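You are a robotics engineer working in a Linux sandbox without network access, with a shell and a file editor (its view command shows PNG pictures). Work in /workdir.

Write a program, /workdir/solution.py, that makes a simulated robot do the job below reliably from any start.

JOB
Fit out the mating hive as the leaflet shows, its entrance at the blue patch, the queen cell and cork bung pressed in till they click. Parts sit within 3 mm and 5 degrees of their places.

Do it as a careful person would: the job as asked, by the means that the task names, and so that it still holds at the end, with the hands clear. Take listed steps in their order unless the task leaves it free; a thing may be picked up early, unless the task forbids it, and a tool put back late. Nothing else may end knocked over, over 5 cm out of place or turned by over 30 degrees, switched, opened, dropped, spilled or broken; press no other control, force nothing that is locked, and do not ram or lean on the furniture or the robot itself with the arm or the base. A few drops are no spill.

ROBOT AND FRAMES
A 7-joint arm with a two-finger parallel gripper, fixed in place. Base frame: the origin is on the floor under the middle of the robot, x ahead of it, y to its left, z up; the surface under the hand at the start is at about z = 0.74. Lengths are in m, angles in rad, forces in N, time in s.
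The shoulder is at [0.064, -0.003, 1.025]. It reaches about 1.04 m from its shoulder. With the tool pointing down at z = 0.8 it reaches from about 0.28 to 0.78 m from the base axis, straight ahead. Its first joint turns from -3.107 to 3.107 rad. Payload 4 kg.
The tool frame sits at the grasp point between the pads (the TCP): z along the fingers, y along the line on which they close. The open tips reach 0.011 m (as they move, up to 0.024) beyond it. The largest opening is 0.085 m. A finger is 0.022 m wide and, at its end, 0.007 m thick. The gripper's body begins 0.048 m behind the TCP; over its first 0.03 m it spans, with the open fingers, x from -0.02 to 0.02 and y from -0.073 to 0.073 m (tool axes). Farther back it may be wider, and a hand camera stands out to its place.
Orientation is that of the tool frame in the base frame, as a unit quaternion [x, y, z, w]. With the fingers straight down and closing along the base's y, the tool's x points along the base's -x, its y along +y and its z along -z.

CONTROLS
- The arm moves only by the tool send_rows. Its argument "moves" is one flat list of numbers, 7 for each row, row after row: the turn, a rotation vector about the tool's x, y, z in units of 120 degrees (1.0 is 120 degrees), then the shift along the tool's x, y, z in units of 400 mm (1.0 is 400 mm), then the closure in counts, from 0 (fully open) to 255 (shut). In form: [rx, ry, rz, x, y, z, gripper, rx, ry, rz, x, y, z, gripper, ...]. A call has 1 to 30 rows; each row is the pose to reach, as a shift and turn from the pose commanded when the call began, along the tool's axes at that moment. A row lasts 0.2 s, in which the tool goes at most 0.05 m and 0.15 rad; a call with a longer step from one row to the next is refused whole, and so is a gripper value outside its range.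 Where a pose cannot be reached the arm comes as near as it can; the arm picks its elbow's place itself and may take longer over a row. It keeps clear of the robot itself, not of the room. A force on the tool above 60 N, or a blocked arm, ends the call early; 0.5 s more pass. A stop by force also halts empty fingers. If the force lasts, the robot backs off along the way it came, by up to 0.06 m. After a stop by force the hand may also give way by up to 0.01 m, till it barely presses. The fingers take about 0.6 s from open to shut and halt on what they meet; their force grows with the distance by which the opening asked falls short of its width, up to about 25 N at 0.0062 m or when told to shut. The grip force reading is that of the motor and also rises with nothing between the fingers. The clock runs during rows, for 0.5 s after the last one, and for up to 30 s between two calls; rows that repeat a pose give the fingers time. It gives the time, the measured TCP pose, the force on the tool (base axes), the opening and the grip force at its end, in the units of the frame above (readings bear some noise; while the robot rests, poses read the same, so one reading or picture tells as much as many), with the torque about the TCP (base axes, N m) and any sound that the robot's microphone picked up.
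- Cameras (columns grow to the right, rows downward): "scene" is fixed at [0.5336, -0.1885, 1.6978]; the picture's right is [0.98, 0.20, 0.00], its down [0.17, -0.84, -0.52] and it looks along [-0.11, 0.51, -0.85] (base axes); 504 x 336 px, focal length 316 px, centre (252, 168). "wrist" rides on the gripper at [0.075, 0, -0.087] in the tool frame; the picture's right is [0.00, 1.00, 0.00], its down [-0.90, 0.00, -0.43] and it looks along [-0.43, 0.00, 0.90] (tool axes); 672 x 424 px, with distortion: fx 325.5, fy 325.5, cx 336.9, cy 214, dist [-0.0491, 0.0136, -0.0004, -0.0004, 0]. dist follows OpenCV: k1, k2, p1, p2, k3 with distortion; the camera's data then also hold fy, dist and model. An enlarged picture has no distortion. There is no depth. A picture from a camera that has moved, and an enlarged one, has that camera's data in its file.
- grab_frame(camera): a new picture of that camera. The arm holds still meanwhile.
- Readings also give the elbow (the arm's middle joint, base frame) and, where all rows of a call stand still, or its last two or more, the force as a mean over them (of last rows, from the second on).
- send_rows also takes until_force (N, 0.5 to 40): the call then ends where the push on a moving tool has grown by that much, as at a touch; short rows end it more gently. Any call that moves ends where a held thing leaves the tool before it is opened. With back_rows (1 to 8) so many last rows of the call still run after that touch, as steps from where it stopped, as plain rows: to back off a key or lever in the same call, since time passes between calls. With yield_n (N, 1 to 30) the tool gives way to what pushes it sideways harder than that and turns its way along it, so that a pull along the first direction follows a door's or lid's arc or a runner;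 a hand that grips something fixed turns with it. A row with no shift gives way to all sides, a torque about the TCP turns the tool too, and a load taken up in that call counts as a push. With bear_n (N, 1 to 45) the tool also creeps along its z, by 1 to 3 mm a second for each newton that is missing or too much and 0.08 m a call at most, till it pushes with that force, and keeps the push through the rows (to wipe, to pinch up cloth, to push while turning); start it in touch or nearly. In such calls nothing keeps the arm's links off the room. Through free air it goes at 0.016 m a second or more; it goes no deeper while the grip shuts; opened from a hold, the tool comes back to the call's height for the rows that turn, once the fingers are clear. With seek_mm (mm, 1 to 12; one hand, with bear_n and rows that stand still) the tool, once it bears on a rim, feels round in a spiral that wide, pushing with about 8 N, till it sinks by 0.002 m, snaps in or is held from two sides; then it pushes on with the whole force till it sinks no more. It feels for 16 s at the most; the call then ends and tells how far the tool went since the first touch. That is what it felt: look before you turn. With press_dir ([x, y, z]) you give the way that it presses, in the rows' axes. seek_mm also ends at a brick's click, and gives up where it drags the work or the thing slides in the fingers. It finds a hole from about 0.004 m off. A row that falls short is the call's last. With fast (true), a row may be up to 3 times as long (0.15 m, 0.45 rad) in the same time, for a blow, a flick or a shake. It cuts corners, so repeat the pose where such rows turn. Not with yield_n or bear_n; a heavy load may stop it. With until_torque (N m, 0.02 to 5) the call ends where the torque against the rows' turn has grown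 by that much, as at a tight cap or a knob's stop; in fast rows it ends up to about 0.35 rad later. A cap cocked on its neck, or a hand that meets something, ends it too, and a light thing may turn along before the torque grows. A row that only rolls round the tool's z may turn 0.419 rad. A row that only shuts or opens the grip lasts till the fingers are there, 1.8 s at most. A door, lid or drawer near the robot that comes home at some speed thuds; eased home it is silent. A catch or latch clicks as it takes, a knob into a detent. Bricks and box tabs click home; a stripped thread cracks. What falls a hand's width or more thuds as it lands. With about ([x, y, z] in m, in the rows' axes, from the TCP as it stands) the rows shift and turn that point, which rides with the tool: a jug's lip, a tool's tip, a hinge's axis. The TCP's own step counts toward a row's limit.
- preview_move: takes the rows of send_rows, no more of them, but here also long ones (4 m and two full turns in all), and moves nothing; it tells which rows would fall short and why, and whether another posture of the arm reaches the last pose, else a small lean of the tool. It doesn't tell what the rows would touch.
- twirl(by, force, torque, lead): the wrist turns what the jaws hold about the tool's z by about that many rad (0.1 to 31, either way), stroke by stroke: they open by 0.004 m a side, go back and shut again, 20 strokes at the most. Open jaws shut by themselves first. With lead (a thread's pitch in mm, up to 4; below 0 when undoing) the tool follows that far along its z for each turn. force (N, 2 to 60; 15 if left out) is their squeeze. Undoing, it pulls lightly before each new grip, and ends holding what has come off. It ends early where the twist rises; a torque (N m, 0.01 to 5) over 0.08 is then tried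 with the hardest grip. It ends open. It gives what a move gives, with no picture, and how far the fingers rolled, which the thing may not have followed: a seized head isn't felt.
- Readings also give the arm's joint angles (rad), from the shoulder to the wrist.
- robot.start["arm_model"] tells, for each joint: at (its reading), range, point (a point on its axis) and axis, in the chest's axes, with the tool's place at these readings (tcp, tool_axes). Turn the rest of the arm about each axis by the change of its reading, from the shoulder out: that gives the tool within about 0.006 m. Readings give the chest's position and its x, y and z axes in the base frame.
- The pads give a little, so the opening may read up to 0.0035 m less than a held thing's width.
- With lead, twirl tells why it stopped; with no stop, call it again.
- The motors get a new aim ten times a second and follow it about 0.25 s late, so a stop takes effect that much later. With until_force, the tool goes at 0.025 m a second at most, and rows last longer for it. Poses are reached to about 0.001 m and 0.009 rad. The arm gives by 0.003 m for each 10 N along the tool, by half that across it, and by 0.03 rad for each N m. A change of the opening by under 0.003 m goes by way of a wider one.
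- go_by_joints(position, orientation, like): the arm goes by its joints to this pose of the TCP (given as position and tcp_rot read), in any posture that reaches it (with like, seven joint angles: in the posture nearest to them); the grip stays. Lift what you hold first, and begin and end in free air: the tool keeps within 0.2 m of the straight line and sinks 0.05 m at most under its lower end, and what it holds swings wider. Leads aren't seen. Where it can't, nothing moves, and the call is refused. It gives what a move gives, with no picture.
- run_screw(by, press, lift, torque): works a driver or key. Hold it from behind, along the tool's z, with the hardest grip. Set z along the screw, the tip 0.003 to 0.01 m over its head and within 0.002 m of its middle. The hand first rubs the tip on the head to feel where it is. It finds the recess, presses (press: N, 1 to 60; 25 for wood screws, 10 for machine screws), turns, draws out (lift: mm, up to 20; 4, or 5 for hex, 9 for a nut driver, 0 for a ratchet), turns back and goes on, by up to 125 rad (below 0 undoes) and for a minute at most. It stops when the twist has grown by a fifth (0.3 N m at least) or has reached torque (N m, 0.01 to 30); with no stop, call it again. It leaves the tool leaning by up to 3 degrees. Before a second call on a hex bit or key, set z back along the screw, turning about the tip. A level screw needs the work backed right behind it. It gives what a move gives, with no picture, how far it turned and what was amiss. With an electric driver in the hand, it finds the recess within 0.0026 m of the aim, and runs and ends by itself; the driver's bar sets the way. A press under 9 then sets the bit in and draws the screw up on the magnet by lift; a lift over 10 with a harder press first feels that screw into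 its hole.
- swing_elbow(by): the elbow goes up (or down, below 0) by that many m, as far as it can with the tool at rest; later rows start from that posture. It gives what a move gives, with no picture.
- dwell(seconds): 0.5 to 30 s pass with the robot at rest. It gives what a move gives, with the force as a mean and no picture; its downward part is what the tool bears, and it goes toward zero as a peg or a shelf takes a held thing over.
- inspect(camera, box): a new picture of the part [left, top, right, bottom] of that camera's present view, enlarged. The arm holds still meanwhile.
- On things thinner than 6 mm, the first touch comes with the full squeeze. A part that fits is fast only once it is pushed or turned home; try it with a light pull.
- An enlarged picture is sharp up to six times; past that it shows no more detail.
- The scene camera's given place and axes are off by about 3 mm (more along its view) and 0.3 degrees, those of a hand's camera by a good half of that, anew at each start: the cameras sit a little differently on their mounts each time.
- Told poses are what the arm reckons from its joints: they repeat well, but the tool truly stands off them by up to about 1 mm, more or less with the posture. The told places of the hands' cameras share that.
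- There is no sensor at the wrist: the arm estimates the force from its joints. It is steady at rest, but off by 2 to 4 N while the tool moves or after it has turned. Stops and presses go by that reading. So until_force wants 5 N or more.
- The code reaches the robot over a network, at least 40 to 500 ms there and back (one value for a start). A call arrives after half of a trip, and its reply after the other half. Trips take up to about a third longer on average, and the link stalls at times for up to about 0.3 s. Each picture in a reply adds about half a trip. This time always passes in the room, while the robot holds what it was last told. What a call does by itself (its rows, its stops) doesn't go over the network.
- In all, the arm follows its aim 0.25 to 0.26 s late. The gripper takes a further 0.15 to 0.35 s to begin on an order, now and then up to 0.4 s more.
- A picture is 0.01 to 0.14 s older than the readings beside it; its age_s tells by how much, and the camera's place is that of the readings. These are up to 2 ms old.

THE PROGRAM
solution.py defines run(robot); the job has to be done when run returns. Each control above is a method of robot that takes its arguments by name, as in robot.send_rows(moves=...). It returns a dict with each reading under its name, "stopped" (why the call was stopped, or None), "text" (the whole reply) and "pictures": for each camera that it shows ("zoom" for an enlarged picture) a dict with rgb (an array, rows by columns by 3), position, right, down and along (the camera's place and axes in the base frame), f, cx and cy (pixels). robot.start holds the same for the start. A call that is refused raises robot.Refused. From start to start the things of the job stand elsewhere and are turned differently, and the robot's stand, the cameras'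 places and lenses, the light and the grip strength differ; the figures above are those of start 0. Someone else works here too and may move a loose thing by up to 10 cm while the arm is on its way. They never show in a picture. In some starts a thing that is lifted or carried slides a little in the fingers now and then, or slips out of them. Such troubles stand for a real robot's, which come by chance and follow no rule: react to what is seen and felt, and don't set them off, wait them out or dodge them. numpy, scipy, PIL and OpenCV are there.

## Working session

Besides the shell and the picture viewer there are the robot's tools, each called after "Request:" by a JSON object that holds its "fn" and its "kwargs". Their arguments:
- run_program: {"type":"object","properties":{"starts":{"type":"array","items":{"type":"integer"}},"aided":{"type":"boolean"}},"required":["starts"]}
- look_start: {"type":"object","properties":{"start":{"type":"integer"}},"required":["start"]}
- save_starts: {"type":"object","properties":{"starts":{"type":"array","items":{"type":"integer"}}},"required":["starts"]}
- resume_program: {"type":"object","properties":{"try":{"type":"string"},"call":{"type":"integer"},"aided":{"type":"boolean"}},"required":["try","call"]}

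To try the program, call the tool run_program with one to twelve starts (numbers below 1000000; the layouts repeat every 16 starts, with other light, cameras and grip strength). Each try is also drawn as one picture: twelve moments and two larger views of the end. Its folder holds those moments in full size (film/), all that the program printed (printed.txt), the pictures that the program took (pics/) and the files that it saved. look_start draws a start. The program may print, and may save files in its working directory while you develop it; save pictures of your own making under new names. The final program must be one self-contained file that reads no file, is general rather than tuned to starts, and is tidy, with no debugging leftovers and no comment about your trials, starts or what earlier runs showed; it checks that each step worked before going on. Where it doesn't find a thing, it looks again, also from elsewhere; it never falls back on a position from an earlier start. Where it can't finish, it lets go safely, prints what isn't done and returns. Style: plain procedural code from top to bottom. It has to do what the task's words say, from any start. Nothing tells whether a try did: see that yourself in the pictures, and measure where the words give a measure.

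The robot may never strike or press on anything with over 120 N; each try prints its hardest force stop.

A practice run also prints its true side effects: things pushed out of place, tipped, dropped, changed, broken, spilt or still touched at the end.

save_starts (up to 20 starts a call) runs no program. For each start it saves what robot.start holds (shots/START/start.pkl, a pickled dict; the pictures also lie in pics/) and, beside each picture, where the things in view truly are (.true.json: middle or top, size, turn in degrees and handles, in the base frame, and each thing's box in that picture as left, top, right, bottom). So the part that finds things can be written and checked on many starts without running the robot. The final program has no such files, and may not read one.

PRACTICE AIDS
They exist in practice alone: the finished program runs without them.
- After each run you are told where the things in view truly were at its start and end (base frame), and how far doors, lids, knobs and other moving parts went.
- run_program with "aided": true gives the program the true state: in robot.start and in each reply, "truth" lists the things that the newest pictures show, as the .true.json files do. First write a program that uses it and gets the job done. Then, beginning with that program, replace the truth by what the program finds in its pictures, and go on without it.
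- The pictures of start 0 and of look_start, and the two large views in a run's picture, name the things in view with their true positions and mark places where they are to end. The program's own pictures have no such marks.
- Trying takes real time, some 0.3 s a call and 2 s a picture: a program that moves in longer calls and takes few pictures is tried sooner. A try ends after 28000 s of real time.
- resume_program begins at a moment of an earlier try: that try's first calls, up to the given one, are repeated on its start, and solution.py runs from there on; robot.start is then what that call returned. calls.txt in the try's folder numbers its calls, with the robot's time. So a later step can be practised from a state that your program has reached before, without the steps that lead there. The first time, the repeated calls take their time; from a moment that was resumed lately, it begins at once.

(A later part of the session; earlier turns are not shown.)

```bash
cd /workdir && cat dev/p1.py dev/p2.py
```

```text
"""Fit out the mating hive as its leaflet shows.

Every part has a small model (solids and edges).  The models are searched for
and fitted in the hand camera's pictures: on the table before a part is picked
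up, in the fingers before it is put in, and in the hive afterwards.

Lengths are in mm and angles in degrees.  A pose is a 4 x 4 matrix.  A part's
own frame lies in the middle of its foot.  The hive's frame lies on the floor
board under the middle of the body, x toward the feeder, -y toward the entrance.
"""
import cv2
import numpy as np
from scipy.ndimage import gaussian_filter1d
from scipy.optimize import least_squares
from scipy.spatial import ConvexHull
from scipy.spatial.transform import Rotation

# What is known about the robot and the things while the program runs.
state = {}


# ---------------------------------------------------------------- poses

def shift(x=0.0, y=0.0, z=0.0):
    pose = np.eye(4)
    pose[:3, 3] = x, y, z
    return pose


def turn(x=0.0, y=0.0, z=0.0):
    pose = np.eye(4)
    pose[:3, :3] = cv2.Rodrigues(np.radians([x, y, z]).astype(float))[0]
    return pose


def inverse(pose):
    return np.linalg.inv(pose)


def apply(pose, points):
    return np.asarray(points, float) @ pose[:3, :3].T + pose[:3, 3]


def rotation_of(pose):
    return Rotation.from_matrix(pose[:3, :3]).as_rotvec(degrees=True)


def length(vectors):
    return np.linalg.norm(vectors, axis=-1)


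def unit(vectors):
    return np.asarray(vectors, float) / (length(vectors)[..., None] + 1e-12)


def heading(vector):
    return float(np.degrees(np.arctan2(vector[1], vector[0])))


def angle_between(a, b):
    return float(np.degrees(np.arccos(np.clip(unit(a) @ unit(b), -1, 1))))


def wrap(angle):
    return (angle + 180.0) % 360.0 - 180.0


def sin(angle):
    return np.sin(np.radians(angle))


def cos(angle):
    return np.cos(np.radians(angle))


def blend(a, b, share):
    pose = a @ turn(*(rotation_of(inverse(a) @ b) * share))
    pose[:3, 3] += (b[:3, 3] - a[:3, 3]) * share
    return pose


UP = np.array([0.0, 0.0, 1.0])
DOWN = turn(x=180)
TABLE = 740.0
FLOOR_HEIGHT = 30.0
SHEET = shift(0, -26.8, 134) @ turn(x=62)  # the printed face in the leaflet's frame


# ---------------------------------------------------------------- shapes

def rectangle(x0, x1, y0, y1, z):
    return np.array([(x0, y0, z), (x1, y0, z), (x1, y1, z), (x0, y1, z)], float)


def centred(half_x, half_y, z, x=0.0, y=0.0):
    return rectangle(x - half_x, x + half_x, y - half_y, y + half_y, z)


def circle(radius, z, x=0.0, count=32):
    angles = np.linspace(0, 360, count, endpoint=False)
    return np.stack([x + radius * cos(angles), radius * sin(angles), np.full(count, z)], 1)


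def outline(*rings):
    return [(a, b) for ring in rings for a, b in zip(ring, np.roll(ring, -1, 0))]


def rim_of(half_x, half_y, z):
    """Ten points on each side of a rectangle."""
    return np.concatenate([np.linspace(a, b, 12)[1:-1] for a, b in outline(centred(half_x, half_y, z))])


def cage(low, high):
    return outline(low, high) + list(zip(low, high))


def solid(*rings):
    """A convex solid: its corners and the planes of its faces."""
    corners = np.concatenate(rings)
    planes = np.unique(ConvexHull(corners).equations.round(5), axis=0)
    return {"corners": corners, "planes": planes}


def depth_in(piece, points):
    """How deep the points lie in a solid; below 0 outside it."""
    return -(points @ piece["planes"][:, :3].T + piece["planes"][:, 3]).max(1)


def box(x0, x1, y0, y1, z0, z1):
    return solid(rectangle(x0, x1, y0, y1, z0), rectangle(x0, x1, y0, y1, z1))


def drum(radius, z0, z1):
    return solid(circle(radius, z0, count=16), circle(radius, z1, count=16))


def dotted(edges, spacing):
    """Points along edges, with the edges' directions."""
    points, ways = [np.zeros((0, 3))], [np.zeros((0, 3))]
    for a, b in np.array(edges, float).reshape(-1, 2, 3):
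        count = max(1, int(length(b - a) / spacing))
        points.append(a + (b - a) * (np.arange(count)[:, None] + 0.5) / count)
        ways.append(np.tile(unit(b - a), (count, 1)))
    return np.concatenate(points), np.concatenate(ways)


def model(solids, edges=(), spacing=2.5, barrels=(), details=(), plain=False):
    """Barrels (radius, z0, z1) are round sides, whose outline depends on the eye.  Details show only from near.
    A plain thing has one colour all over, so the edges within its silhouette are faint."""
    corners = np.concatenate([piece["corners"] for piece in solids])
    low, high = corners.min(0), corners.max(0)
    filling = np.random.default_rng(0).uniform(low, high, (1500, 3))
    inside = np.any([depth_in(piece, filling) > 0 for piece in solids], 0)
    return {"solids": solids, "dots": dotted(edges, spacing), "near dots": dotted([*edges, *details], spacing),
            "spacing": spacing, "barrels": barrels, "plain": plain, "corners": corners, "low": low, "high": high,
            "middle": (low + high) / 2, "size": length(high - low), "filling": filling[inside][:200]}


def floor_model():
    cleats = [box(x - 4, x + 4, -40, 40, 0, 10) for x in (-135, 135)]
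    cleats += [box(x - 18, x + 18, y - 4, y + 4, 0, 10) for x in (-102, 102) for y in (-73, 73)]
    edges = outline(rectangle(-141, 141, -113, 79, 0), rectangle(-75, 5, -111, -86, 0), centred(51.1, 36.1, 0, x=-35))
    board = [box(-141, 141, -113, 79, -30, -6), box(-141, -86, -113, 79, -9, 0), box(16, 141, -113, 79, -9, 0),
             box(-141, 141, -113, -36, -9, 0), box(-141, 141, 36, 79, -9, 0)]
    return model(board + cleats, edges)


def grille_model():
    slots = [centred(1.87, 4.2, 4.4, x=5.92 * (i - 7.5), y=10.1 * (j - 2.5)) for i in range(16) for j in range(6)]
    return model([box(-50, 50, -35, 35, 0, 4), box(-20, 20, -4, 4, 3, 17)],
                 outline(centred(50, 35, 4)) + outline(centred(18, 4, 16))[::2], details=outline(*slots[::5]))


def body_model():
    solids = [box(-130, -119, -68, 68, 0, 100), box(119, 130, -68, 68, 0, 100)]
    edges = cage(centred(130, 68, 0), centred(130, 68, 100)) + outline(centred(119, 62, 100))
    spacers = [(x - 6.8, x + 6.8) for x in (-82.5, -49.5, -16.5, 16.5)] + [(-119, -108.7), (42.7, 54.5), (61, 119)]
    for side in (-1, 1):
        solids += [box(-130, 130, 62 * side, 68 * side, 0, 100), box(-130, 130, 56 * side, 68 * side, 0, 88)]
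        edges += [((-119, 56 * side, z), (119, 56 * side, z)) for z in (0, 88)]
        for x0, x1 in spacers:
            solids.append(box(x0, x1, 56 * side, 63 * side, 87, 97))
            edges += outline(rectangle(x0, x1, 56 * side, 62 * side, 96.5))[0:2]
            edges += [((x0, 56 * side, 96.5), (x0, 62 * side, 96.5))]
            edges += [((x, 56 * side, 88), (x, 56 * side, 96.5)) for x in (x0, x1)]
        for x0 in (51, 60.5):
            solids.append(box(x0, x0 + 4, 51 * side, 57 * side, 0, 86))
            edges += [((x, 51 * side, 0), (x, 51 * side, 83)) for x in (x0, x0 + 4)]
        solids.append(box(-35 + 22.7 * side, -35 + 28 * side, -78, -67, 0, 25))
        solids.append(box(-35 + 17 * side, -35 + 28 * side, -78, -75, 0, 25))
        edges += outline(rectangle(-35 + 17 * side, -35 + 28 * side, -78, -75, 25))
        edges += [((119 * side, -56, 0), (119 * side, 56, 0))]
    return model(solids, edges, spacing=2.8)


def slab_model(half_x, half_y, height, bevel, spacing, plain=True):
    """An upright block with bevels round its top and its foot."""
    foot, top = centred(half_x - bevel, half_y - bevel, 0), centred(half_x - bevel, half_y - bevel, height)
    low, high = centred(half_x, half_y, bevel), centred(half_x, half_y, height - bevel)
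    return model([solid(foot, low, high, top)], cage(low, high), spacing, details=outline(top), plain=plain)


def tub_model():
    solids = [box(-25, 25, -53, 53, 0, 3)]
    for side in (-1, 1):
        solids += [box(22 * side, 25 * side, -53, 53, 0, 92), box(-25, 25, 50 * side, 53 * side, 0, 92)]
    return model(solids, cage(centred(25, 53, 0), centred(25, 53, 92)) + cage(centred(22, 50, 3), centred(22, 50, 92)))


def frame_model():
    edges = cage(centred(9, 61, 70.6), centred(9, 61, 79.4)) + cage(centred(6, 50, 0), centred(6, 50, 70))
    edges += [((x, y, 6), (x, y, 70)) for x in (-6, 6) for y in (-42, 42)]
    return model([box(-9, 9, -61, 61, 70.4, 79.6), box(-6, 6, -50, 50, 0, 80)], edges, spacing=2.0, plain=True)


def crown_model():
    edges = outline(centred(135, 73, 12), centred(10, 30, 26, x=10), circle(7.35, 12, x=-49.5), circle(13.2, 12, x=91))
    return model([box(-135, 135, -73, 73, 0, 12), box(0, 20, -30, 30, 10, 26)], edges)


def roof_model():
    edges = cage(centred(143, 81, 0), centred(143, 81, 42)) + outline(centred(60, 10, 58))
    return model([box(-143, 143, -81, 81, 0, 42), box(-60, 60, -10, 10, 40, 58)], edges)


def bung_model():
    return model([drum(17, 6, 19), drum(16, 8, 20), drum(12.5, 0, 8)],
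                 outline(circle(17, 19), circle(17, 6), circle(11.5, 0)),
                 spacing=1.5, barrels=[(17, 6, 19)], details=outline(circle(16, 20)))


def cell_model():
    edges = outline(circle(12, 37), circle(12, 24), circle(7, 18, count=16),
                    circle(5, 16, count=16), circle(3, 0, count=12))
    return model([drum(12, 24, 37), drum(11, 26, 38), drum(7, 18, 28), drum(5, 5, 20), drum(3, 0, 7)], edges,
                 spacing=1.1, barrels=[(12, 24, 37), (7, 18, 24), (5, 5, 16)], details=outline(circle(11, 38)))


def leaflet_model():
    return model([solid(centred(210, 96.5, 0), apply(SHEET, centred(210, 148.5, 0)))],
                 outline(apply(SHEET, centred(210, 148.5, 0))), spacing=8)


def block_model():
    """The block that is meant to hold the queen cell."""
    return model([box(-16, 16, -16, 16, 0, 27)], outline(centred(16, 16, 27), centred(7.5, 7.5, 27)), spacing=2.0)


def pads_model():
    """The pads of the wide open fingers, in the tool's frame."""
    edges = []
    for side in (-1, 1):
        edges += [((x, y * side, -26), (x, y * side, 6)) for x, y in ((11, 44.19), (11, 49.31), (-11, 42.64))]
        edges += [((-x, 42.64 * side, z), (x, 42.64 * side, z)) for x, z in ((6, 11), (10, -26.5))]
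        edges += [((11, 44.5 * side, -26.5), (11, 49 * side, -26.5))]
    return model([box(-11, 11, 42.64 * side, 49.31 * side, -26.5, 11) for side in (-1, 1)], edges, spacing=1.0)


MODELS = {"floor": floor_model(), "grille": grille_model(), "body": body_model(),
          "gate": slab_model(22, 3, 52, 1, 1.0, False), "excluder": slab_model(2, 54.5, 96, 0.7, 2.0),
          "tub": tub_model(), "fondant": slab_model(18, 45, 80, 2.7, 2.0), "frame": frame_model(),
          "crown": crown_model(), "bung": bung_model(), "cell": cell_model(), "roof": roof_model(),
          "leaflet": leaflet_model(), "block": block_model(), "pads": pads_model(),
          "rack": model([box(-25, 25, -68, 68, -8, 0), box(-11, 11, -58, 58, -2, 20)]),
          "stand": model([box(-27, 27, -8, 8, -5, 19)]),
          "robot": model([drum(62, 0, 400), box(-200, 130, -160, 160, -50, 10)])}


# How the frames and the excluder stand in their rack.
RACK = {**{f"frame {k + 1}": shift(40 * k - 80) for k in range(5)}, "excluder": shift(124.7) @ turn(y=3)}
MODELS["combs"] = model([solid(apply(pose, piece["corners"])) for name, pose in RACK.items()
                         for piece in MODELS[name.split()[0]]["solids"]],
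                        outline(*(centred(9, 61, 80, x=40 * k - 80) for k in range(5)), centred(2, 54.5, 96, x=129.7)))

# Ranges of hue, saturation and brightness.
COLOURS = {"floor": ((16, 33), (0.36, 0.8), (0.2, 1)), "grille": ((0, 360), (0, 0.4), (0, 0.36)),
           "body": ((29, 56), (0.42, 1), (0.15, 1)), "gate": ((200, 240), (0.28, 1), (0.15, 1)),
           "excluder": ((10, 34), (0.42, 1), (0.15, 1)), "tub": ((0, 360), (0, 0.27), (0.33, 1)),
           "fondant": ((-50, 34), (0, 0.47), (0.45, 1)), "frame": ((27, 54), (0.17, 0.9), (0.2, 1)),
           "crown": ((27, 53), (0.17, 0.66), (0.25, 1)), "bung": ((24, 43), (0.3, 0.73), (0.22, 1)),
           "cell": ((75, 155), (0.33, 1), (0.08, 1)), "roof": ((72, 158), (0.18, 0.6), (0.15, 1)),
           "combs": ((20, 54), (0.17, 0.9), (0.2, 1)), "block": ((12, 34), (0.4, 1), (0.08, 1))}


def kind_of(name):
    return name.split()[0]


def model_of(name):
    return MODELS[kind_of(name)]


def corners_of(name, pose):
    return apply(pose, model_of(name)["corners"])


def middle_of(name, pose):
    return apply(pose, model_of(name)["middle"])


def resting(name, attitude, height):
    """The pose in which a thing with that attitude rests at a height, with its middle over the origin."""
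    x, y, _ = middle_of(name, attitude)
    return shift(-x, -y, height - corners_of(name, attitude)[:, 2].min()) @ attitude


def tip_reach(opening):
    """How far the finger tips stand beyond the TCP."""
    return -32.6 + np.sqrt(57.15 ** 2 - (opening / 2 - 4.9) ** 2)


def hand_model(opening):
    """The gripper with camera and wrist in the tool's frame; 'skin' are points on it."""
    opening = int(round(opening))
    hands = state.setdefault("hands", {})
    if opening not in hands:
        pad, tip = opening / 2, tip_reach(opening)
        swing = 33 - np.degrees(np.arcsin((pad - 5.2) / 57.3))
        knuckle, knuckle_z = 30.6 + 31.8 * cos(swing), -83.5 + 31.8 * sin(swing)
        pieces = [(circle(30, -62, count=12) * (0.7, 1.3, 1), circle(40, -85, count=12), 12),
                  (centred(20, 20, -48), centred(20, 38, -70), 10),
                  (circle(40, -85, count=12), circle(48, -150, count=12), 20),
                  (circle(48, -150, count=12), circle(55, -350, count=12), 30),
                  (rectangle(58, 94, -22, 22, -78), rectangle(58, 106, -22, 22, -120), 12),
                  (rectangle(40, 76, -47, 47, -125), rectangle(40, 76, -47, 47, -170), 20),
                  (rectangle(-60, -35, -25, 25, -87), rectangle(-60, -35, -25, 25, -135), 14)]
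        for side in (-1, 1):
            for half, (a0, a1, za), (b0, b1, zb), spacing in (
                    (11, (pad, pad + 7, tip), (pad, pad + 7, tip - 38), 3),
                    (7, (pad + 6, pad + 11.5, tip - 6), (pad + 6, pad + 14, tip - 11), 3),
                    (7, (pad + 6, pad + 14, tip - 11), (pad + 6, pad + 15, tip - 38), 5),
                    (14, (pad + 2, pad + 16, tip - 36), (pad + 2, pad + 33, tip - 56), 7),
                    (19.5, (pad + 2, pad + 14, tip - 39), (7, 19, -77), 7),
                    (14, (pad + 18, pad + 32, tip - 50), (knuckle - 7, knuckle + 6.5, knuckle_z + 2), 7),
                    (14, (35, knuckle + 6.5, knuckle_z + 2), (35, knuckle + 5, knuckle_z - 7), 9)):
                pieces.append((rectangle(-half, half, a0 * side, a1 * side, za),
                               rectangle(-half, half, b0 * side, b1 * side, zb), spacing))
        hands[opening] = model([solid(a, b) for a, b, _ in pieces])
        hands[opening]["fingers"] = model(hands[opening]["solids"][7:])
        hands[opening]["skin"] = np.concatenate(
            [hands[opening]["corners"]] + [dotted(cage(a, b), spacing)[0] for a, b, spacing in pieces])
    return hands[opening]


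def skin_of(name):
    """Points on the box round a part."""
    (x0, y0, z0), (x1, y1, z1) = model_of(name)["low"], model_of(name)["high"]
    low, high = rectangle(x0, x1, y0, y1, z0), rectangle(x0, x1, y0, y1, z1)
    ribs = [((x, y0, z0), (x, y1, z0)) for x in np.arange(x0, x1, 25)]
    return np.concatenate([low, high, dotted(cage(low, high) + ribs, 10)[0]])


def clearance(points, skip=(), enough=25.0):
    """The least distance from the points to the known things, up to enough."""
    least = enough
    for name, pose in state["places"].items():
        if name in skip:
            continue
        shape = model_of(name)
        local = apply(inverse(pose), points)
        local = local[((local > shape["low"] - least) & (local < shape["high"] + least)).all(1)]
        for piece in shape["solids"] if len(local) else ():
            least = min(least, -depth_in(piece, local).max())
    return least


def hidden(eye, points, screens):
    """Which points lie behind one of the screens, given as (model, pose, growth)."""
    behind = np.zeros(len(points), bool)
    for shape, pose, growth in screens:
        back = inverse(pose)
        local, origin = apply(back, points), apply(back, eye)
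        ways = origin - local + 1e-9
        near, far = (shape["low"] - 2 - local) / ways, (shape["high"] + 2 - local) / ways
        chosen = np.flatnonzero(np.maximum(np.minimum(near, far).max(1), 0) < np.maximum(near, far).min(1))
        for piece in shape["solids"] if len(chosen) else ():
            normals, offsets = piece["planes"][:, :3], piece["planes"][:, 3] - growth
            rate = ways[chosen] @ normals.T + 1e-12
            crossing = -(local[chosen] @ normals.T + offsets) / rate
            enters = np.where(rate < 0, crossing, 0).max(1).clip(0)
            leaves = np.where(rate > 0, crossing, 1).min(1).clip(None, 1)
            behind[chosen[enters < leaves]] = True
    return behind


# ---------------------------------------------------------------- pictures

MOUNT = shift(75, 0, -87) @ turn(y=-25.5) @ turn(z=90)


def view_of(picture):
    """A picture without distortion, with the pose that its camera is told to have."""
    rgb, focal = np.ascontiguousarray(picture["rgb"]), picture["f"]
    centre = np.array([picture["cx"], picture["cy"]]) - 0.5
    if picture.get("dist") is not None:
        lens = np.array([[focal, 0, centre[0]], [0, focal, centre[1]], [0, 0, 1]])
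        rgb = cv2.undistort(rgb, lens, np.array(picture["dist"], float))
    told = shift(*(np.array(picture["position"]) * 1000))
    told[:3, :3] = Rotation.from_matrix(np.array([picture["right"], picture["down"], picture["along"]]).T).as_matrix()
    smooth = cv2.GaussianBlur(rgb.astype(np.float32), (0, 0), 0.8)
    return {"rgb": smooth, "focal": focal, "centre": centre, "size": np.array(rgb.shape[1::-1]),
            "camera": told, "screens": []}


def project(view, points):
    local = apply(inverse(view["camera"]), points)
    depth = np.maximum(local[..., 2], 1.0)
    return local[..., :2] / depth[..., None] * view["focal"] + view["centre"], depth


def in_frame(view, pixels, border=4):
    return ((pixels > border) & (pixels < view["size"] - 1 - border)).all(-1)


def sample(image, pixels):
    pixels = pixels.astype(np.float32)
    return cv2.remap(image, pixels[..., 0], pixels[..., 1], cv2.INTER_LINEAR, borderMode=cv2.BORDER_REPLICATE)


def snap(points=None, margin=12.0):
    """A picture from the hand, enlarged round the given points."""
    lens = dict(state["lens"], camera=state["tool"] @ state["mount"])
    size, half, middle = lens["size"], lens["size"] / 2, lens["size"] / 2
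    if points is not None:
        pixels, depth = project(lens, points)
        spare = (margin * lens["focal"] / depth)[:, None]
        low, high = (pixels - spare).min(0).clip(0, size), (pixels + spare).max(0).clip(0, size)
        half = size / 2 * np.clip(((high - low) / size).max(), 0.22, 1.0)
        middle = np.clip((low + high) / 2, half, size - half)
    corners = [int(round(value)) for value in (*(middle - half), *(middle + half))]
    take_readings(state["robot"].dwell(seconds=0.5))
    view = view_of(state["robot"].inspect(camera="wrist", box=corners)["pictures"]["zoom"])
    state["tool"][:3, :3] = (view["camera"] @ inverse(MOUNT))[:3, :3]
    view["tool"] = state["tool"]
    view["camera"] = view["tool"] @ state["mount"]
    view["screens"] = [(hand_model(state["opening"])["fingers"], view["tool"], 1.0)]
    return view


def screens_for(name):
    return [(model_of(other), pose, -0.4) for other, pose in state["places"].items() if other != name]


def visible_dots(name, pose, view, screens):
    """The points on a thing's edges that the view shows, the edges' directions, and how clearly they should show."""
    shape, eye = model_of(name), view["camera"][:3, 3]
    local_eye = apply(inverse(pose), eye)
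    points, ways = shape["near dots" if view["focal"] > 2 * length(local_eye - shape["middle"]) else "dots"]
    for radius, z0, z1 in shape["barrels"]:
        if length(local_eye[:2]) > 2 * radius:
            spread = np.degrees(np.arccos(radius / length(local_eye[:2])))
            sides = [[(radius * cos(a), radius * sin(a), z) for z in (z0, z1)]
                     for a in (heading(local_eye) - spread, heading(local_eye) + spread)]
            more = dotted(sides, shape["spacing"])
            points, ways = np.concatenate([points, more[0]]), np.concatenate([ways, more[1]])
    points, ways = apply(pose, points), ways @ pose[:3, :3].T
    keep = in_frame(view, project(view, points)[0]) & (length(np.cross(ways, unit(points - eye))) > 0.1)
    points, ways = points[keep], ways[keep]
    keep = ~hidden(eye, points, [(shape, pose, -0.4)] + view["screens"] + screens)
    points, ways, weights = points[keep], ways[keep], np.ones(keep.sum())
    if shape["plain"]:
        aside = 0.5 * unit(np.cross(ways, points - eye))
        beyond = eye + 4 * (np.r_[points + aside, points - aside] - eye)
        left, right = hidden(eye, beyond, [(shape, pose, 0.0)]).reshape(2, -1)
        weights[left & right] = 0.35
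        ways[right] *= -1
    return points, ways, weights


def edge_profiles(name, view, points, ways, weights, pivot, spread, reach):
    """Look for edges across each model edge, and tell how the pose moves it."""
    pixels, depth = project(view, points)
    step = project(view, points + 0.1 * ways)[0] - pixels
    along = unit(step)
    across = along[:, ::-1] * (1, -1)
    rays = (pixels - view["centre"]) / view["focal"]
    pull = np.c_[across, -(across * rays).sum(1)] * (view["focal"] / depth)[:, None] @ view["camera"][:3, :3].T
    twist = np.cross(points - pivot[:3, 3], pull) * np.pi / 180
    slopes = np.c_[pull @ pivot[:3, :3], twist @ pivot[:3, :3]] * spread
    half = int(np.clip(reach * np.percentile(length(slopes), 90) + 6, 6, 90))
    offsets = np.arange(-half - 2, half + 3, dtype=float)
    lines = pixels[:, None] + across[:, None] * offsets[None, :, None]
    strip = sum(sample(view["rgb"], lines + along[:, None] * k) for k in (-3, -1.5, 0, 1.5, 3)) / 5
    rise = length(strip[:, 2:] - strip[:, :-2])
    left, here, right = rise[:, :-2], rise[:, 1:-1], rise[:, 2:]
    faint = 2.0 + 0.02 * strip[:, 2:-2].mean(2) + 1.2 * np.median(rise)
    strength = here ** 2 / (here ** 2 + faint ** 2) * ((here > left) & (here >= right)) * in_frame(view, lines[:, 2:-2], 2)
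    if model_of(name)["plain"]:
        strength *= 0.35 + 0.65 * coloured(name, sample(view["rgb"], lines[:, 2:-2] + 3 * across[:, None]))
    exact = offsets[2:-2] + (0.5 * (left - right) / np.minimum(left - 2 * here + right, -1e-6)).clip(-0.5, 0.5)
    return {"slopes": slopes, "strength": strength, "exact": exact, "half": half,
            "scale": np.median(length(pull)), "share": weights * (length(step) * 10 / length(pull)).clip(0.3, 1)}


def balance(profiles):
    """Give more weight to the few edges that alone tell of some move, such as the ends of a thin part."""
    slopes = np.concatenate([found["slopes"] / found["scale"] for found in profiles])
    shares = np.concatenate([found["share"] for found in profiles])
    doubt = np.linalg.inv(slopes.T * shares @ slopes + 5 * np.eye(6))
    usual = np.average((slopes @ doubt * slopes).sum(1), weights=shares)
    for found in profiles:
        slopes = found["slopes"] / found["scale"]
        found["share"] *= ((slopes @ doubt * slopes).sum(1) / usual).clip(0.3, 12)


def pull_to_edges(profiles, moves, home, blurs, trust):
    """Let trial moves of a pose slide to the nearest edges; gives moves, scores and the best one's firmness."""
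    for blur in blurs:
        tables = []
        for found in profiles:
            sigma = max(0.7, blur * found["scale"])
            weight = gaussian_filter1d(found["strength"], sigma, axis=1, mode="constant")
            target = gaussian_filter1d(found["strength"] * found["exact"], sigma, axis=1, mode="constant")
            tables.append((sigma, weight * sigma * 2.507, target / (weight + 1e-9)))
        for _ in range(3):
            firmness = np.tile(np.eye(6), (len(moves), 1, 1))
            drift = np.tile(home, (len(moves), 1))
            matched = np.zeros(len(moves))
            for found, (sigma, weight, target) in zip(profiles, tables):
                slopes, rows = found["slopes"], np.arange(len(found["slopes"]))
                columns = np.rint(moves @ slopes.T + found["half"]).astype(int).clip(0, 2 * found["half"])
                near = weight[rows, columns]
                matched += near.clip(0, 1) @ found["share"]
                near = near / (near + 0.3) * found["share"] * trust / sigma ** 2
                firmness += (near @ (slopes[:, :, None] * slopes[:, None]).reshape(-1, 36)).reshape(-1, 6, 6)
                drift += (near * target[rows, columns]) @ slopes
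            moves = np.linalg.solve(firmness, drift[..., None])[..., 0]
    best = np.argmax(matched * trust * 3 - 0.5 * ((moves - home) ** 2).sum(1))
    return moves[best], matched[best] / sum(found["share"].sum() for found in profiles), firmness[best]


def fit(name, pose, views, spread, pivot=None, screens=None):
    """Fit a thing's edges to the views.

    spread is how far the pose may be off: along and about the axes of the pivot.
    Gives the pose, the share of its edges that were found, and its firmness.
    """
    spread = np.maximum(np.array(spread, float), 1e-3)
    shape = model_of(name)
    pivot = shift(*apply(pose, shape["middle"])) if pivot is None else pivot
    screens = screens_for(name) if screens is None else screens
    trust = shape["spacing"] / 20
    widest = max(spread[:3].max(), np.radians(spread[3:].max()) * shape["size"] / 2)
    starts = np.random.default_rng(0).normal(size=(80, 6)) * np.linspace(0, 1.6, 80)[:, None] ** 0.5
    total, support, firmness = np.zeros(6), 0.0, np.eye(6)
    for moves, reach, first_blur in ((starts, 3.0, 0.3 * widest), (0.15 * starts[::4], 0.6, 0.05 * widest),
                                     (starts[:1], 0.1, 0.0)):
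        dots = [(view, *visible_dots(name, pose, view, screens)) for view in views]
        profiles = [edge_profiles(name, *seen, pivot, spread, reach) for seen in dots if len(seen[1]) > 5]
        if not profiles:
            return pose, 0.0, firmness
        if shape["plain"]:
            balance(profiles)
        blurs = [first_blur * 0.6 ** k for k in range(8) if first_blur * 0.6 ** k > 0.3] + [0.25]
        move, support, firmness = pull_to_edges(profiles, moves, -total, blurs, trust)
        total = total + move
        moved = pivot @ shift(*(move * spread)[:3]) @ turn(*(move * spread)[3:])
        pose, pivot = moved @ inverse(pivot) @ pose, moved
    return pose, support, firmness / np.outer(spread, spread)


def solve_mount(views, hive):
    """The camera's true place on the hand and the hive's pose, from views of the pads and the floor board."""
    on_hand = [dict(view, camera=MOUNT, screens=[]) for view in views]
    pose, _, firmness = fit("pads", np.eye(4), on_hand, (2, 2, 3, 0.4, 0.4, 0.4), screens=[])
    sightings = [("pads", np.eye(4), inverse(MOUNT) @ pose, np.linalg.inv(firmness))]
    for view in views:
        pose, support, firmness = fit("floor", hive, [view], (5, 5, 5, 1, 1, 1))
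        if support > 0.5:
            doubt = np.linalg.inv(firmness) + np.diag([0.25, 0.25, 0.3, 0.15, 0.15, 0.05]) ** 2
            sightings.append(("floor", view["tool"], inverse(view["camera"]) @ pose, doubt))

    def poses(values):
        return MOUNT @ shift(*values[:3]) @ turn(*values[3:6]), shift(*values[6:9]) @ turn(z=values[9])

    def misfit(values):
        mount, floor = poses(values)
        errors = [values[:6] / (2, 2, 3, 0.15, 0.15, 0.15)]
        for name, tool, seen, doubt in sightings:
            middle = shift(*MODELS[name]["middle"])
            found, wanted = tool @ mount @ seen @ middle, floor @ middle if name == "floor" else middle
            error = np.r_[found[:3, 3] - wanted[:3, 3], rotation_of(found @ inverse(wanted))]
            errors.append(np.linalg.solve(np.linalg.cholesky(doubt), error))
        return np.concatenate(errors)

    first = np.r_[np.zeros(6), hive[:3, 3], heading(hive[:3, 0])]
    return poses(least_squares(misfit, first, loss="soft_l1", f_scale=2).x)
```

```bash
cd /workdir && cat dev/p3.py dev/p4.py
```

```text
# ---------------------------------------------------------------- moving the arm

SHOULDER = np.array([60.0, 0.0, 1025.0])
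UPPER_ARM, FOREARM, HAND = 421.0, 314.5, 309.5


def take_readings(reply):
    tool = shift(*(np.array(reply["position"]) * 1000))
    tool[:3, :3] = Rotation.from_quat(reply["tcp_rot"]).as_matrix()
    state.update(tool=tool, opening=reply["opening"] * 1000, joints=reply["joint angles"],
                 force=np.array(reply["wrist_force"]), reply=reply)
    if any(line.startswith("heard") and ("snap" in line or "click" in line) for line in reply["text"].splitlines()):
        state["clicked"] = True


def posture(pose):
    """Joint angles for a pose with the elbow up, or None out of reach."""
    wrist = pose[:3, 3] - HAND * pose[:3, 2] - SHOULDER
    span = length(wrist)
    if not 250 < span < 726 or length(wrist[:2]) < 150:
        return None
    rise = 90 - angle_between(wrist, UP)
    shoulder = 90 - rise - np.degrees(np.arccos((UPPER_ARM ** 2 + span ** 2 - FOREARM ** 2) / (2 * UPPER_ARM * span)))
    elbow = np.degrees(np.arccos((span ** 2 - UPPER_ARM ** 2 - FOREARM ** 2) / (2 * UPPER_ARM * FOREARM)))
    local = turn(y=-shoulder - elbow) @ turn(z=-heading(wrist)) @ pose
    twist, bend = -heading(local[:3, 2]), angle_between(local[:3, 2], UP)
    if bend > 113:
        return None
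    if abs(twist) > 105:
        twist, bend = wrap(twist + 180), -bend
    roll = wrap(180 + twist - heading((turn(y=-bend) @ turn(z=twist) @ local)[:3, 0]))
    return np.array([heading(wrist), shoulder, 0, elbow, twist, bend, roll - twist])


def polar(pose):
    """A pose as bearing, radius, height, roll, and lean across and along the radius."""
    spoke = pose[:3, 3] - SHOULDER
    local = turn(z=-heading(spoke)) @ pose
    lean = unit(np.cross(-UP, local[:3, 2])) * angle_between(-UP, local[:3, 2])
    roll = heading((turn(*-lean) @ local)[:3, 0])
    return np.array([heading(spoke), length(spoke[:2]), pose[2, 3], roll, lean[0], lean[1]])


def from_polar(values):
    bearing, radius, height, roll, lean_x, lean_y = values
    return (shift(*SHOULDER[:2]) @ turn(z=bearing) @ shift(radius, 0, height)
            @ turn(lean_x, lean_y) @ turn(z=roll) @ DOWN)


def send(poses, **options):
    """Send the tool through the poses.  Gives why it stopped early, or None."""
    for first in range(0, len(poses), 30):
        batch, moves = poses[first:first + 30], []
        for pose in batch:
            step = inverse(state["aim"]) @ pose
            moves += [*(rotation_of(step) / 120), *(step[:3, 3] / 400), state["closure"]]
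        take_readings(state["robot"].send_rows(moves=[float(value) for value in moves], **options))
        if state["reply"]["stopped"]:
            line = [blend(a, b, share) for a, b in zip([state["aim"]] + batch, batch) for share in np.linspace(0, 1, 60)]
            nearest = min(line, key=lambda pose: pose_gap(pose, state["tool"]))
            state["aim"] = nearest if pose_gap(nearest, state["tool"]) < 3 else state["tool"]
            return state["reply"]["stopped"]
        state["aim"] = batch[-1]
    return None


def pose_gap(a, b):
    """How far apart two poses are; a degree counts as 2 mm."""
    return float(np.hypot(length(a[:3, 3] - b[:3, 3]), 2 * length(rotation_of(inverse(a) @ b))))


def paced(path, stride):
    """Rows along a path that start and end gently."""
    cost = np.cumsum([0] + [max(length(a[:3, 3] - b[:3, 3]) / stride, length(rotation_of(inverse(a) @ b)) / 7.5, 1e-6)
                            for a, b in zip(path, path[1:])])
    count = 1
    while True:
        speeds = np.minimum(np.minimum(np.arange(count) + 1, count - np.arange(count)) / 3, 1)
        if speeds.sum() >= cost[-1]:
            break
        count += 1
    marks = np.interp(np.cumsum(speeds) / speeds.sum() * cost[-1], cost, np.arange(len(path)))
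    legs = np.minimum(marks.astype(int), len(path) - 2)
    return [blend(path[leg], path[leg + 1], mark - leg) for leg, mark in zip(legs, marks)]


def move(pose, stride=25.0, rest=0, **options):
    """Go straight to a pose."""
    return send(paced([state["aim"], pose], stride) + [pose] * rest, **options)


def feel(pose, force=7.0, stride=4.0):
    """Go slowly toward a pose till something pushes back."""
    count = int(np.ceil(pose_gap(state["aim"], pose) / stride + 1e-6))
    return send([blend(state["aim"], pose, (k + 1) / count) for k in range(count)], until_force=force)


def grip(opening):
    state["closure"] = float(np.clip(255 * (1 - opening / 85), 0, 255))
    send([state["aim"]] * 2)


def moving_skin():
    """Points on the hand and on what it holds, in the tool's frame."""
    skin = hand_model(max(state["opening"], 85 * (1 - state["closure"] / 255)))["skin"][::3]
    if state["held"]:
        name, in_hand = state["held"]
        skin = np.concatenate([skin, apply(in_hand, skin_of(name))])
    return skin


def free_air(points, margin):
    return points[:, 2].min() >= TABLE + min(margin, 15) and clearance(points, enough=margin) >= margin


def route(goal):
    """A free way to the goal, as two paths: up and round the robot with the hand fairly upright, and down."""
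    start, end, skin = polar(state["aim"]), polar(goal), moving_skin()
    roll = np.degrees(state["joints"][4] + state["joints"][6])
    start[3] = roll + wrap(start[3] - roll)
    if abs(start[3] + wrap(end[3] - start[3])) < 195:
        end[3] = start[3] + wrap(end[3] - start[3])
    detours = sorted((lift + cost, lift, radius) for lift in (0, 20, 45, 70, 100, 140, 190, 250)
                     for radius, cost in ((900, 0), (600, 10), (500, 75), (420, 150)))
    for margin in (15, 8, 3) if state["held"] else (30, 15, 8, 3):
        for _, lift, radius in detours:
            corners = np.array([start, start, start, end, end, end])
            corners[1:5, 2] = max(start[2], end[2]) + lift
            corners[2:4, 1] = corners[2:4, 1].clip(None, radius)
            if length((start - end)[[0, 4, 5]]) > 15:
                corners[2:4, 4:] *= 16 / np.maximum(length(corners[2:4, 4:]), 16)[:, None]
            for k in (1, 4):
                while posture(from_polar(corners[k])) is None and corners[k, 2] > corners[0 if k == 1 else 5, 2]:
                    corners[k, 2] -= 10
            legs = []
            for a, b in zip(corners, corners[1:]):
                count = int((np.abs(b - a) / (2.5, 20, 20, 6, 5, 5)).max()) + 2
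                legs.append([from_polar(values) for values in np.linspace(a, b, count)])
                if 1 < len(legs) < 5 and not all(posture(pose) is not None and free_air(apply(pose, skin), margin)
                                                 for pose in legs[-1]):
                    break
            else:
                return [sum(legs[:4], []), legs[4]]
    return None


def go_by_joints(pose):
    """Let the arm find a fresh posture with the elbow up."""
    like = np.radians(posture(pose)).clip(-2.9, 2.9)
    try:
        take_readings(state["robot"].go_by_joints(
            position=(pose[:3, 3] / 1000).tolist(), like=like.tolist(),
            orientation=Rotation.from_matrix(pose[:3, :3]).as_quat().tolist()))
    except state["robot"].Refused:
        return False
    state["aim"] = state["tool"] if state["reply"]["stopped"] else pose
    return not state["reply"]["stopped"]


def unwind():
    """Rise well above all things, and let the arm find a fresh posture there with the elbow up."""
    bearing, _, _, roll, _, _ = polar(state["aim"])
    height = 1180 if state["held"] else 1130
    send(paced(sum(route(from_polar((bearing, 430, height, roll, 0, 0))) or [[state["aim"]] * 2], []), 30.0))
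    dbg('UNWIND', np.degrees(state["joints"]).round())
    state["aim"] = state["tool"]
    for radius, rise, lean in ((430, 0, 0), (480, 25, -10), (520, 50, -30), (540, 70, -45), (400, 10, 0)):
        if state["tool"][2, 3] < height - 50 or go_by_joints(from_polar((bearing, radius, height + rise, 0, 0, lean))):
            break


def travel(goal, opening=None):
    """Go to a pose through free air, and tell whether the tool got there."""
    if opening is not None:
        state["closure"] = 255 * (1 - opening / 85)
    stride = 30.0 if state["held"] else 45.0
    for attempt in range(4):
        joints = np.abs(np.degrees(state["joints"]))
        straight = pose_gap(shift(z=goal[2, 3] - state["aim"][2, 3]) @ state["aim"], goal) < 12
        if attempt == 2 or attempt < 2 and not straight and (joints[4] > 125 or joints[2] > 60):
            unwind()
            straight = False
        paths = [[state["aim"], goal]] if straight else route(goal)
        if paths is None:
            return False
        for path in paths if pose_gap(paths[0][-1], goal) > 5 else [sum(paths, [])]:
            if send(paced(path, stride) + path[-1:] * 2):
                return False
            if pose_gap(state["tool"], path[-1]) > 8:
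                break
        if abs(np.degrees(state["joints"][2])) > 25 and abs(np.degrees(state["joints"][6])) < 135:
            take_readings(state["robot"].swing_elbow(by=0.4))
            dbg('  elbow', np.degrees(state["joints"]).round(), brief(inverse(goal) @ state["tool"]))
        if pose_gap(state["tool"], goal) < 2:
            return True
        state["aim"] = state["tool"]
    return False


def viewpoint(target, distance, direction=UP, aim=10.0):
    """A tool pose from which the camera sees the target from about the given direction."""
    inward = unit(np.r_[SHOULDER[:2] - target[:2], 0])
    roll_now, choices = polar(state["aim"])[3], []
    for slant in (0, 0.15, -0.15, 0.3, -0.3, 0.5, 0.8):
        ray = -unit(unit(direction) + slant * inward)
        lean = turn(*(unit(np.cross(-UP, ray)) * angle_between(-UP, ray)))
        for roll in range(-120, 121, 15):
            camera = shift(*(target - distance * ray)) @ lean @ turn(z=heading(-inward) + roll - 90) @ DOWN @ turn(x=-aim)
            pose = camera @ inverse(state["mount"])
            if posture(pose) is not None:
                choices.append((200 * abs(slant) + 0.1 * abs(roll - roll_now) + angle_between(pose[:3, 2], -UP), pose))
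    for _, pose in sorted(choices, key=lambda choice: choice[0]):
        if clearance(apply(pose, hand_model(85)["skin"][::3])) > 20:
            return pose
    return None


# ---------------------------------------------------------------- finding things

SURE = 0.45


def coloured(name, rgb):
    """Which pixels have the thing's colour; burnt-out ones are paler and yellower."""
    hue, saturation, value = np.moveaxis(cv2.cvtColor(rgb / 255, cv2.COLOR_RGB2HSV), -1, 0)
    (h0, h1), (s0, s1), (v0, v1) = COLOURS[kind_of(name)]
    burnt = value > 0.96
    return ((((hue - h0) % 360 <= h1 - h0 + 15 * burnt) | (saturation < 0.07)) & (saturation >= s0 - 0.5 * s0 * burnt)
            & (saturation <= s1) & (value >= v0) & (value <= v1 + 0.01))


def colour_share(name, pose, views):
    """How much of a thing has its colour in the views, and the most of it that one view shows."""
    points, hits, most = apply(pose, model_of(name)["filling"]), [], 0.0
    for view in views:
        pixels = project(view, points)[0]
        shown = in_frame(view, pixels)
        shown[shown] = ~hidden(view["camera"][:3, 3], points[shown], view["screens"] + screens_for(name))
        if shown.any():
            hits += list(coloured(name, sample(view["rgb"], pixels[None, shown]))[0])
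            most = max(most, shown.mean())
    return float(np.mean(hits)) if hits else 0.0, most


def window_of(view, step, height):
    """The grid cells of a level plane that a view covers, as the first and the one past the last."""
    eye = view["camera"][:3, 3]
    rays = np.c_[(rectangle(0, 1, 0, 1, 0)[:, :2] * view["size"] - view["centre"]) / view["focal"], np.ones(4)]
    rays = rays @ view["camera"][:3, :3].T
    ground = eye[:2] + (rays[:, :2] / np.maximum(-rays[:, 2:], 0.05)).clip(-1.1, 1.1) * max(eye[2] - height, 50)
    return np.floor(ground.min(0) / step).astype(int) - 2, np.ceil(ground.max(0) / step).astype(int) + 2


def plan_of(view, step, height, first, last):
    """The view laid flat on a level grid: its colours, what it sees, and its edges in eight directions and in any."""
    to_camera = inverse(view["camera"]) @ shift(*(first * step), height) @ np.diag([step, step, 1, 1])
    lens = np.array([[view["focal"], 0, view["centre"][0]], [0, view["focal"], view["centre"][1]], [0, 0, 1]])

    def flat(image):
        return cv2.warpPerspective(image, lens @ to_camera[:3, [0, 1, 3]], (last - first).tolist(),
                                   flags=cv2.INTER_LINEAR | cv2.WARP_INVERSE_MAP, borderMode=cv2.BORDER_REPLICATE)

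    blind = np.pad(np.zeros(view["size"][::-1] - 6, np.uint8), 3, constant_values=1)
    for screen, pose, _ in view["screens"]:
        for piece in screen["solids"]:
            corners = project(view, apply(pose, piece["corners"]))[0].clip(-9999, 9999)
            cv2.fillConvexPoly(blind, cv2.convexHull(corners.astype(np.int32)), 1)
    seen = flat(blind) == 0
    shrink = step * view["focal"] / max(view["camera"][2, 3] - height, 50)
    rgb = flat(cv2.GaussianBlur(view["rgb"], (0, 0), 0.3 * shrink))
    dx, dy = (cv2.Scharr(np.log(rgb + 25), -1, *order, scale=1 / 16) for order in ((1, 0), (0, 1)))
    even, odd = (dy * dy - dx * dx).sum(2), -2 * (dx * dy).sum(2)
    power = np.hypot(even, odd) + 1e-9
    strength = 100 * power / (power + 0.01) * seen
    matches = [((even * float(cos(45 * k)) + odd * float(sin(45 * k))) / power * 4 - 2.4).clip(0, 1) for k in range(8)] + [1]
    return rgb, seen, np.array([cv2.dilate((strength * match).astype(np.uint8), np.ones((2, 2))) for match in matches]) * seen


def mosaic(name, views, step, height, first, last):
    """The mean of the views' plans, from 0 to 100: nine maps of edges and one of the thing's colour."""
    total, count = np.full((10, *(last - first)[::-1]), 15, np.uint16), np.full((last - first)[::-1], 0.4, np.float32)
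    for view in views:
        low, high = window_of(view, step, height)
        low, high = np.maximum(low, first), np.minimum(high, last)
        if (high > low).all():
            rgb, seen, edges = plan_of(view, step, height, low, high)
            here = (..., *(slice(a, b) for a, b in zip((low - first)[::-1], (high - first)[::-1])))
            total[:9][here] += edges
            total[9][here] += (coloured(name, rgb) & seen) * np.uint16(100)
            count[here] += seen
    return np.array([(layer / count).astype(np.uint8) for layer in total])


def guesses(name, rest, views, near, reach, count):
    """The likeliest poses of a thing within reach of a point, given how it rests: its tilt and height."""
    shape = model_of(name)
    rest = shift(*-apply(rest, shape["middle"])[:2]) @ rest
    points, ways = apply(rest, shape["dots"][0]), shape["dots"][1] @ rest[:3, :3].T
    keep = (abs(ways[:, 2]) < 0.95) & ~hidden(apply(rest, shape["middle"]) + 400 * UP, points, [(shape, rest, -0.4)])
    if name in ("body", "tub"):
        keep &= points[:, 2] > points[:, 2].max() - 2
    chosen = np.flatnonzero(keep)[np.linspace(0, keep.sum() - 1, min(keep.sum(), 60)).astype(int)]
    points, ways, filling = points[chosen], ways[chosen], apply(rest, shape["filling"][:30])
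    top, radius = points[:, 2].max(), length(np.r_[points, filling][:, :2]).max()
    step = 1.5 if radius < 30 else 2.0 if radius < 100 else 4.0 if radius < 200 else 6.0
    levels = np.round(top - 3 * step * np.round((top - points[:, 2]) / (3 * step)))
    depths = [min(levels[levels > z - 2], default=levels.max()) for z in filling[:, 2]]
    halo = circle(radius + 16, 0, count=24 if name == "cell" else 0)
    first, last = ((near[:2] - reach) // step).astype(int), ((near[:2] + reach) // step).astype(int) + 2
    border = int((radius + 16) / step) + 2
    maps = {z: mosaic(name, views, step, z, first - border, last + border) for z in set(levels)}
    columns, rows = last - first
    best, best_yaw, glow = np.zeros((3, rows, columns), np.float32)
    for x, y, _ in np.rint(halo / step).astype(int) + border:
        glow += maps[levels.min()][9, y:y + rows, x:x + columns]
    for yaw in np.linspace(0, 360, 4 * int(radius / step * 0.8 + 1), endpoint=False):
        edges, tint = np.zeros((2, rows, columns), np.uint16)
        sectors = np.rint((np.degrees(np.arctan2(ways[:, 1], ways[:, 0])) + yaw) / 22.5).astype(int) % 8
        sectors[abs(ways[:, 2]) > 0.3] = 8
        for (x, y, _), z, sector in zip(np.ceil(apply(turn(z=yaw), points) / step).astype(int) + border, levels, sectors):
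            edges += maps[z][sector, y:y + rows, x:x + columns]
        for (x, y, _), z in zip(np.rint(apply(turn(z=yaw), filling) / step).astype(int) + border, depths):
            tint += maps[z][9, y:y + rows, x:x + columns]
        score = edges * (tint - glow)
        best_yaw[score > best] = yaw
        np.maximum(best, score, out=best)
    found = []
    for _ in range(count):
        row, column = np.unravel_index(best.argmax(), best.shape)
        found.append((best[row, column] / (1e4 * len(points) * len(filling)),
                      shift(*(step * (first + (column, row)))) @ turn(z=best_yaw[row, column]) @ rest))
        cv2.circle(best, (int(column), int(row)), 6, 0, -1)
    return found


def rail_at_feeder(pose, views):
    """Whether the body's unbroken pale rail lies at its feeder end, and the gaps for the frames at the other."""
    spots = apply(pose, [(x * end, 59 * side, 96.5) for end in (1, -1) for side in (1, -1) for x in (66, 99, 82.5)])
    votes = 0.0
    for view in views:
        pixels = project(view, spots)[0]
        shown = in_frame(view, pixels) & ~hidden(view["camera"][:3, 3], spots, view["screens"] + screens_for("body"))
        pale = np.log(sample(view["rgb"], pixels[None])[0, :, 2] + 10).reshape(4, 3)
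        votes += ((pale @ (0.5, 0.5, -1) + 0.5).clip(-0.5, 0.5) * shown.reshape(4, 3).all(1)) @ (1, 1, -1, -1)
    return votes >= 0


def weigh(name, pose, views, spread, pivot=None):
    """Fit a thing in the views that show it best.  Gives a score from 0 to 1, and the pose."""
    merits = [colour_share(name, pose, [view])[1] * view["focal"] / length(view["camera"][:3, 3] - middle_of(name, pose))
              for view in views]
    views = [views[k] for k in np.argsort(merits)[-3:] if merits[k] > 0.3 * max(merits)]
    pose, support, _ = fit(name, pose, views, spread, pivot)
    share, shown = colour_share(name, pose, views)
    if name == "body" and not rail_at_feeder(pose, views):
        support *= 0.6
    return support * min(1.0, share / (0.4 if name == "cell" else 0.65)) * min(1.0, shown / 0.3), pose


def on_table(point):
    """How far a point lies inside the part of the table that is known to bear things."""
    return -(state["table"] @ np.r_[point[:2], 1]).max()


def search(name, rests, views, near, reach):
    """Poses of a thing in the views with their scores, the likeliest first."""
    size, lean = model_of(name)["size"], 2.0 if name == "excluder" else 0.3
    slack, found = 2.5 + size / 100, []
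    spread = (slack, slack, 0.5, lean, lean, np.degrees(2 * slack / size))
    rough = [guesses(name, rest, views, near, reach, 5) for rest in rests]
    for likeness, pose in [guess for group in rough for guess in group if guess[0] > 0.6 * group[0][0]]:
        middle = shift(*(middle_of(name, pose) if name == "floor" else pose[:3, 3]))
        trials = [middle @ turn(z=yaw) @ inverse(middle) @ pose for yaw in ((0, 180) if name in ONE_WAY_ROUND else (0,))]
        score, pose = best_first(weigh(name, trial, views, spread) for trial in trials)[0]
        if all(length(middle_of(name, pose) - middle_of(name, place)) > 15 for twin, place in state["places"].items()
               if twin != name and kind_of(twin) == kind_of(name)):
            found.append((likeness * score * (1.0 if on_table(middle_of(name, pose)) > -60 else 0.6), score, pose))
    return [(score, pose) for _, score, pose in best_first(found)]


def relocate(name, pose, view, reach):
    """Where a view shows a thing that was at a pose and may have been moved since, with a score."""
    lean = 2.0 if name == "excluder" else 0.6
    found = [weigh(name, pose, [view], (1.2, 1.2, 0.7, lean, lean, 1.2))]
    found += [(score - 0.04, place) for score, place in [weigh(name, pose, [view], (3, 3, 1, lean, lean, 3))]]
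    score, nearby = best_first(found)[0]
    if score < 0.75:
        found += [(score - 0.1, place) for score, place in search(name, [pose], [view], middle_of(name, pose), reach)
                  if length(middle_of(name, place) - middle_of(name, nearby)) > 3]
    return best_first(found)[0]


def best_first(items):
    return sorted(items, key=lambda item: -item[0])


def rests_of(name):
    """The ways in which a thing may rest on the table or in its holder."""
    attitudes = [turn(y=tilt) for tilt in ((0, 90, 180) if name in ROUND else (0,))]
    holder = {"gate": 5, "cell": 3, "combs": 8, "frame": 8, "excluder": 8}.get(kind_of(name))
    rests = [resting(name, attitude, TABLE) for attitude in attitudes if name in ROUND or not holder]
    return rests + ([shift(z=TABLE + holder)] if holder else [])


def look_over(point, distance, direction=UP):
    pose = viewpoint(point, distance, direction)
    return pose is not None and travel(pose, 85)


def confirm(name, rests, candidates):
    """Look closely at the candidates till one of them proves to be the thing, and note its place."""
    tried = []
    for _, pose in candidates:
        middle = middle_of(name, pose)
        if len(tried) == 4 or any(length(middle - other) < 15 for other in tried):
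            continue
        tried.append(middle)
        side = pose[:3, 1] * np.sign(pose[:3, 1] @ (SHOULDER - middle)) if name == "gate" else 0
        if look_over(middle, 260 + model_of(name)["size"] / 3, UP + 0.45 * side):
            found = best_first(search(name, rests, [snap(corners_of(name, pose), 25)], middle, 20))
            dbg('confirm', name, [(round(s, 2), brief(p)) for s, p in found[:2]])
            if found and found[0][0] > SURE:
                state["places"][name] = found[0][1]
                return True
    return False


def hunt(name, near, reach):
    """Search for a thing round a point, from more and more places."""
    state["places"].pop(name, None)
    views, rests = [], rests_of(name)
    for k, offset in enumerate([np.zeros(3), *circle(0.7 * reach, 0, count=6)[[0, 2, 4, 1, 3, 5]]]):
        if look_over(np.r_[near[:2], TABLE] + offset, 420):
            views.append(snap())
            if k % 2 == 0 and confirm(name, rests, search(name, rests, views, near, reach)):
                return True
    return False


def find_floor():
    """Sweep the camera round the robot till it sees the floor board, and gauge the camera on it."""
    bearing = polar(state["aim"])[0]
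    for swing in (0, -35, 35, -70, 70, -105, 105):
        spot = from_polar((np.clip(bearing + swing, -150, 150), 480, TABLE, 0, 0, 0))[:3, 3]
        if look_over(spot, 520):
            rests = [shift(z=TABLE + FLOOR_HEIGHT)]
            candidates = [found for found in search("floor", rests, [snap()], spot, 450) if found[0] > 0.3]
            if confirm("floor", rests, candidates[:2]):
                return True
    return False


def find_leaflet(views=()):
    """Find the leaflet behind the hive by its blank margin in the scene picture; views from the hand refine that."""
    view, places = view_of(state["robot"].grab_frame(camera="scene")["pictures"]["scene"]), state["places"]
    rims = [apply(SHEET, rim_of(210 + more, 148.5 + more, 0)) for more in (-9, 12)]
    spots = np.array([(x, y, -FLOOR_HEIGHT) for x in range(-250, 301, 7) for y in range(150, 451, 7)])
    found = []
    for yaw in range(-45, 46, 3):
        inner, outer = (np.log(20 + sample(view["rgb"], project(view, apply(places["floor"], points))[0]))
                        for points in (apply(turn(z=yaw), rim) + spots[:, None] for rim in rims))
        paper = np.median(inner, axis=1, keepdims=True)
        scores = (length(outer - paper).clip(0, 0.4) - length(inner - paper).clip(0, 0.4)).mean(1) / 0.4
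        if "leaflet" in places:
            scores += 0.1 * (length(apply(places["floor"], spots) - places["leaflet"][:3, 3]) < 30)
        found += [(scores[k], places["floor"] @ shift(*spots[k]) @ turn(z=yaw)) for k in np.argsort(scores)[-8:]]
    found = best_first(found)[:8]
    dbg('leaflet', round(float(found[0][0]), 2), brief(inverse(places["floor"]) @ found[0][1]))
    if "leaflet" not in places or length(found[0][1][:3, 3] - places["leaflet"][:3, 3]) >= 30:
        places["leaflet"] = max((fit("leaflet", pose, [view, *views], (10, 10, 0.5, 0.1, 0.1, 2)) for _, pose in found),
                                key=lambda result: result[1])[0]
        dbg('LEAFLET', brief(inverse(places["floor"]) @ places["leaflet"]))


def survey():
    """Look over the whole table and note where everything is."""
    middle = state["places"]["floor"][:3, 3] * (1, 1, 0) + TABLE * UP
    around = shift(*middle) @ turn(z=heading(middle - SHOULDER) - 90)
    views = [snap(corners_of("pads", state["tool"]), 3), snap(corners_of("floor", state["places"]["floor"]))]
    for x, y in ((130, -150), (430, -130), (300, 80), (-220, 150), (-480, 130), (-430, -130), (-130, -150)):
        if look_over(apply(around, (x, y, 0)), 470):
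            views.append(snap())
    state["mount"], state["places"]["floor"] = solve_mount(views, state["places"]["floor"])
    dbg('mount', brief(inverse(MOUNT) @ state["mount"]), brief(state["places"]["floor"]))
    views = [dict(view, camera=view["tool"] @ state["mount"]) for view in views[2:]]
    find_leaflet(views)
    for name in ("body", "roof", "crown", "combs", "tub", "fondant", "gate", "grille", "bung", "cell", "block"):
        if name == "bung":
            state["table"] = ConvexHull(np.concatenate(
                [corners_of(thing, pose)[:, :2] for thing, pose in state["places"].items() if thing != "robot"])).equations
        if name == "block" and "cell" in state["places"] and corners_of("cell", state["places"]["cell"])[:, 2].min() > TABLE + 2:
            continue
        candidates = search(name, rests_of(name), views, middle, 650)
        if not confirm(name, rests_of(name), candidates[:1 if name == "block" else None]) and name != "block":
            hunt(name, middle, 600)
    if "combs" in state["places"]:
        combs = state["places"].pop("combs")
        for name, place in RACK.items():
            state["places"][name], state["places"]["rack of " + name] = combs @ place, combs @ shift(*place[:3, 3])
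    if "gate" in state["places"]:
        state["places"]["stand"] = state["places"]["gate"]
```

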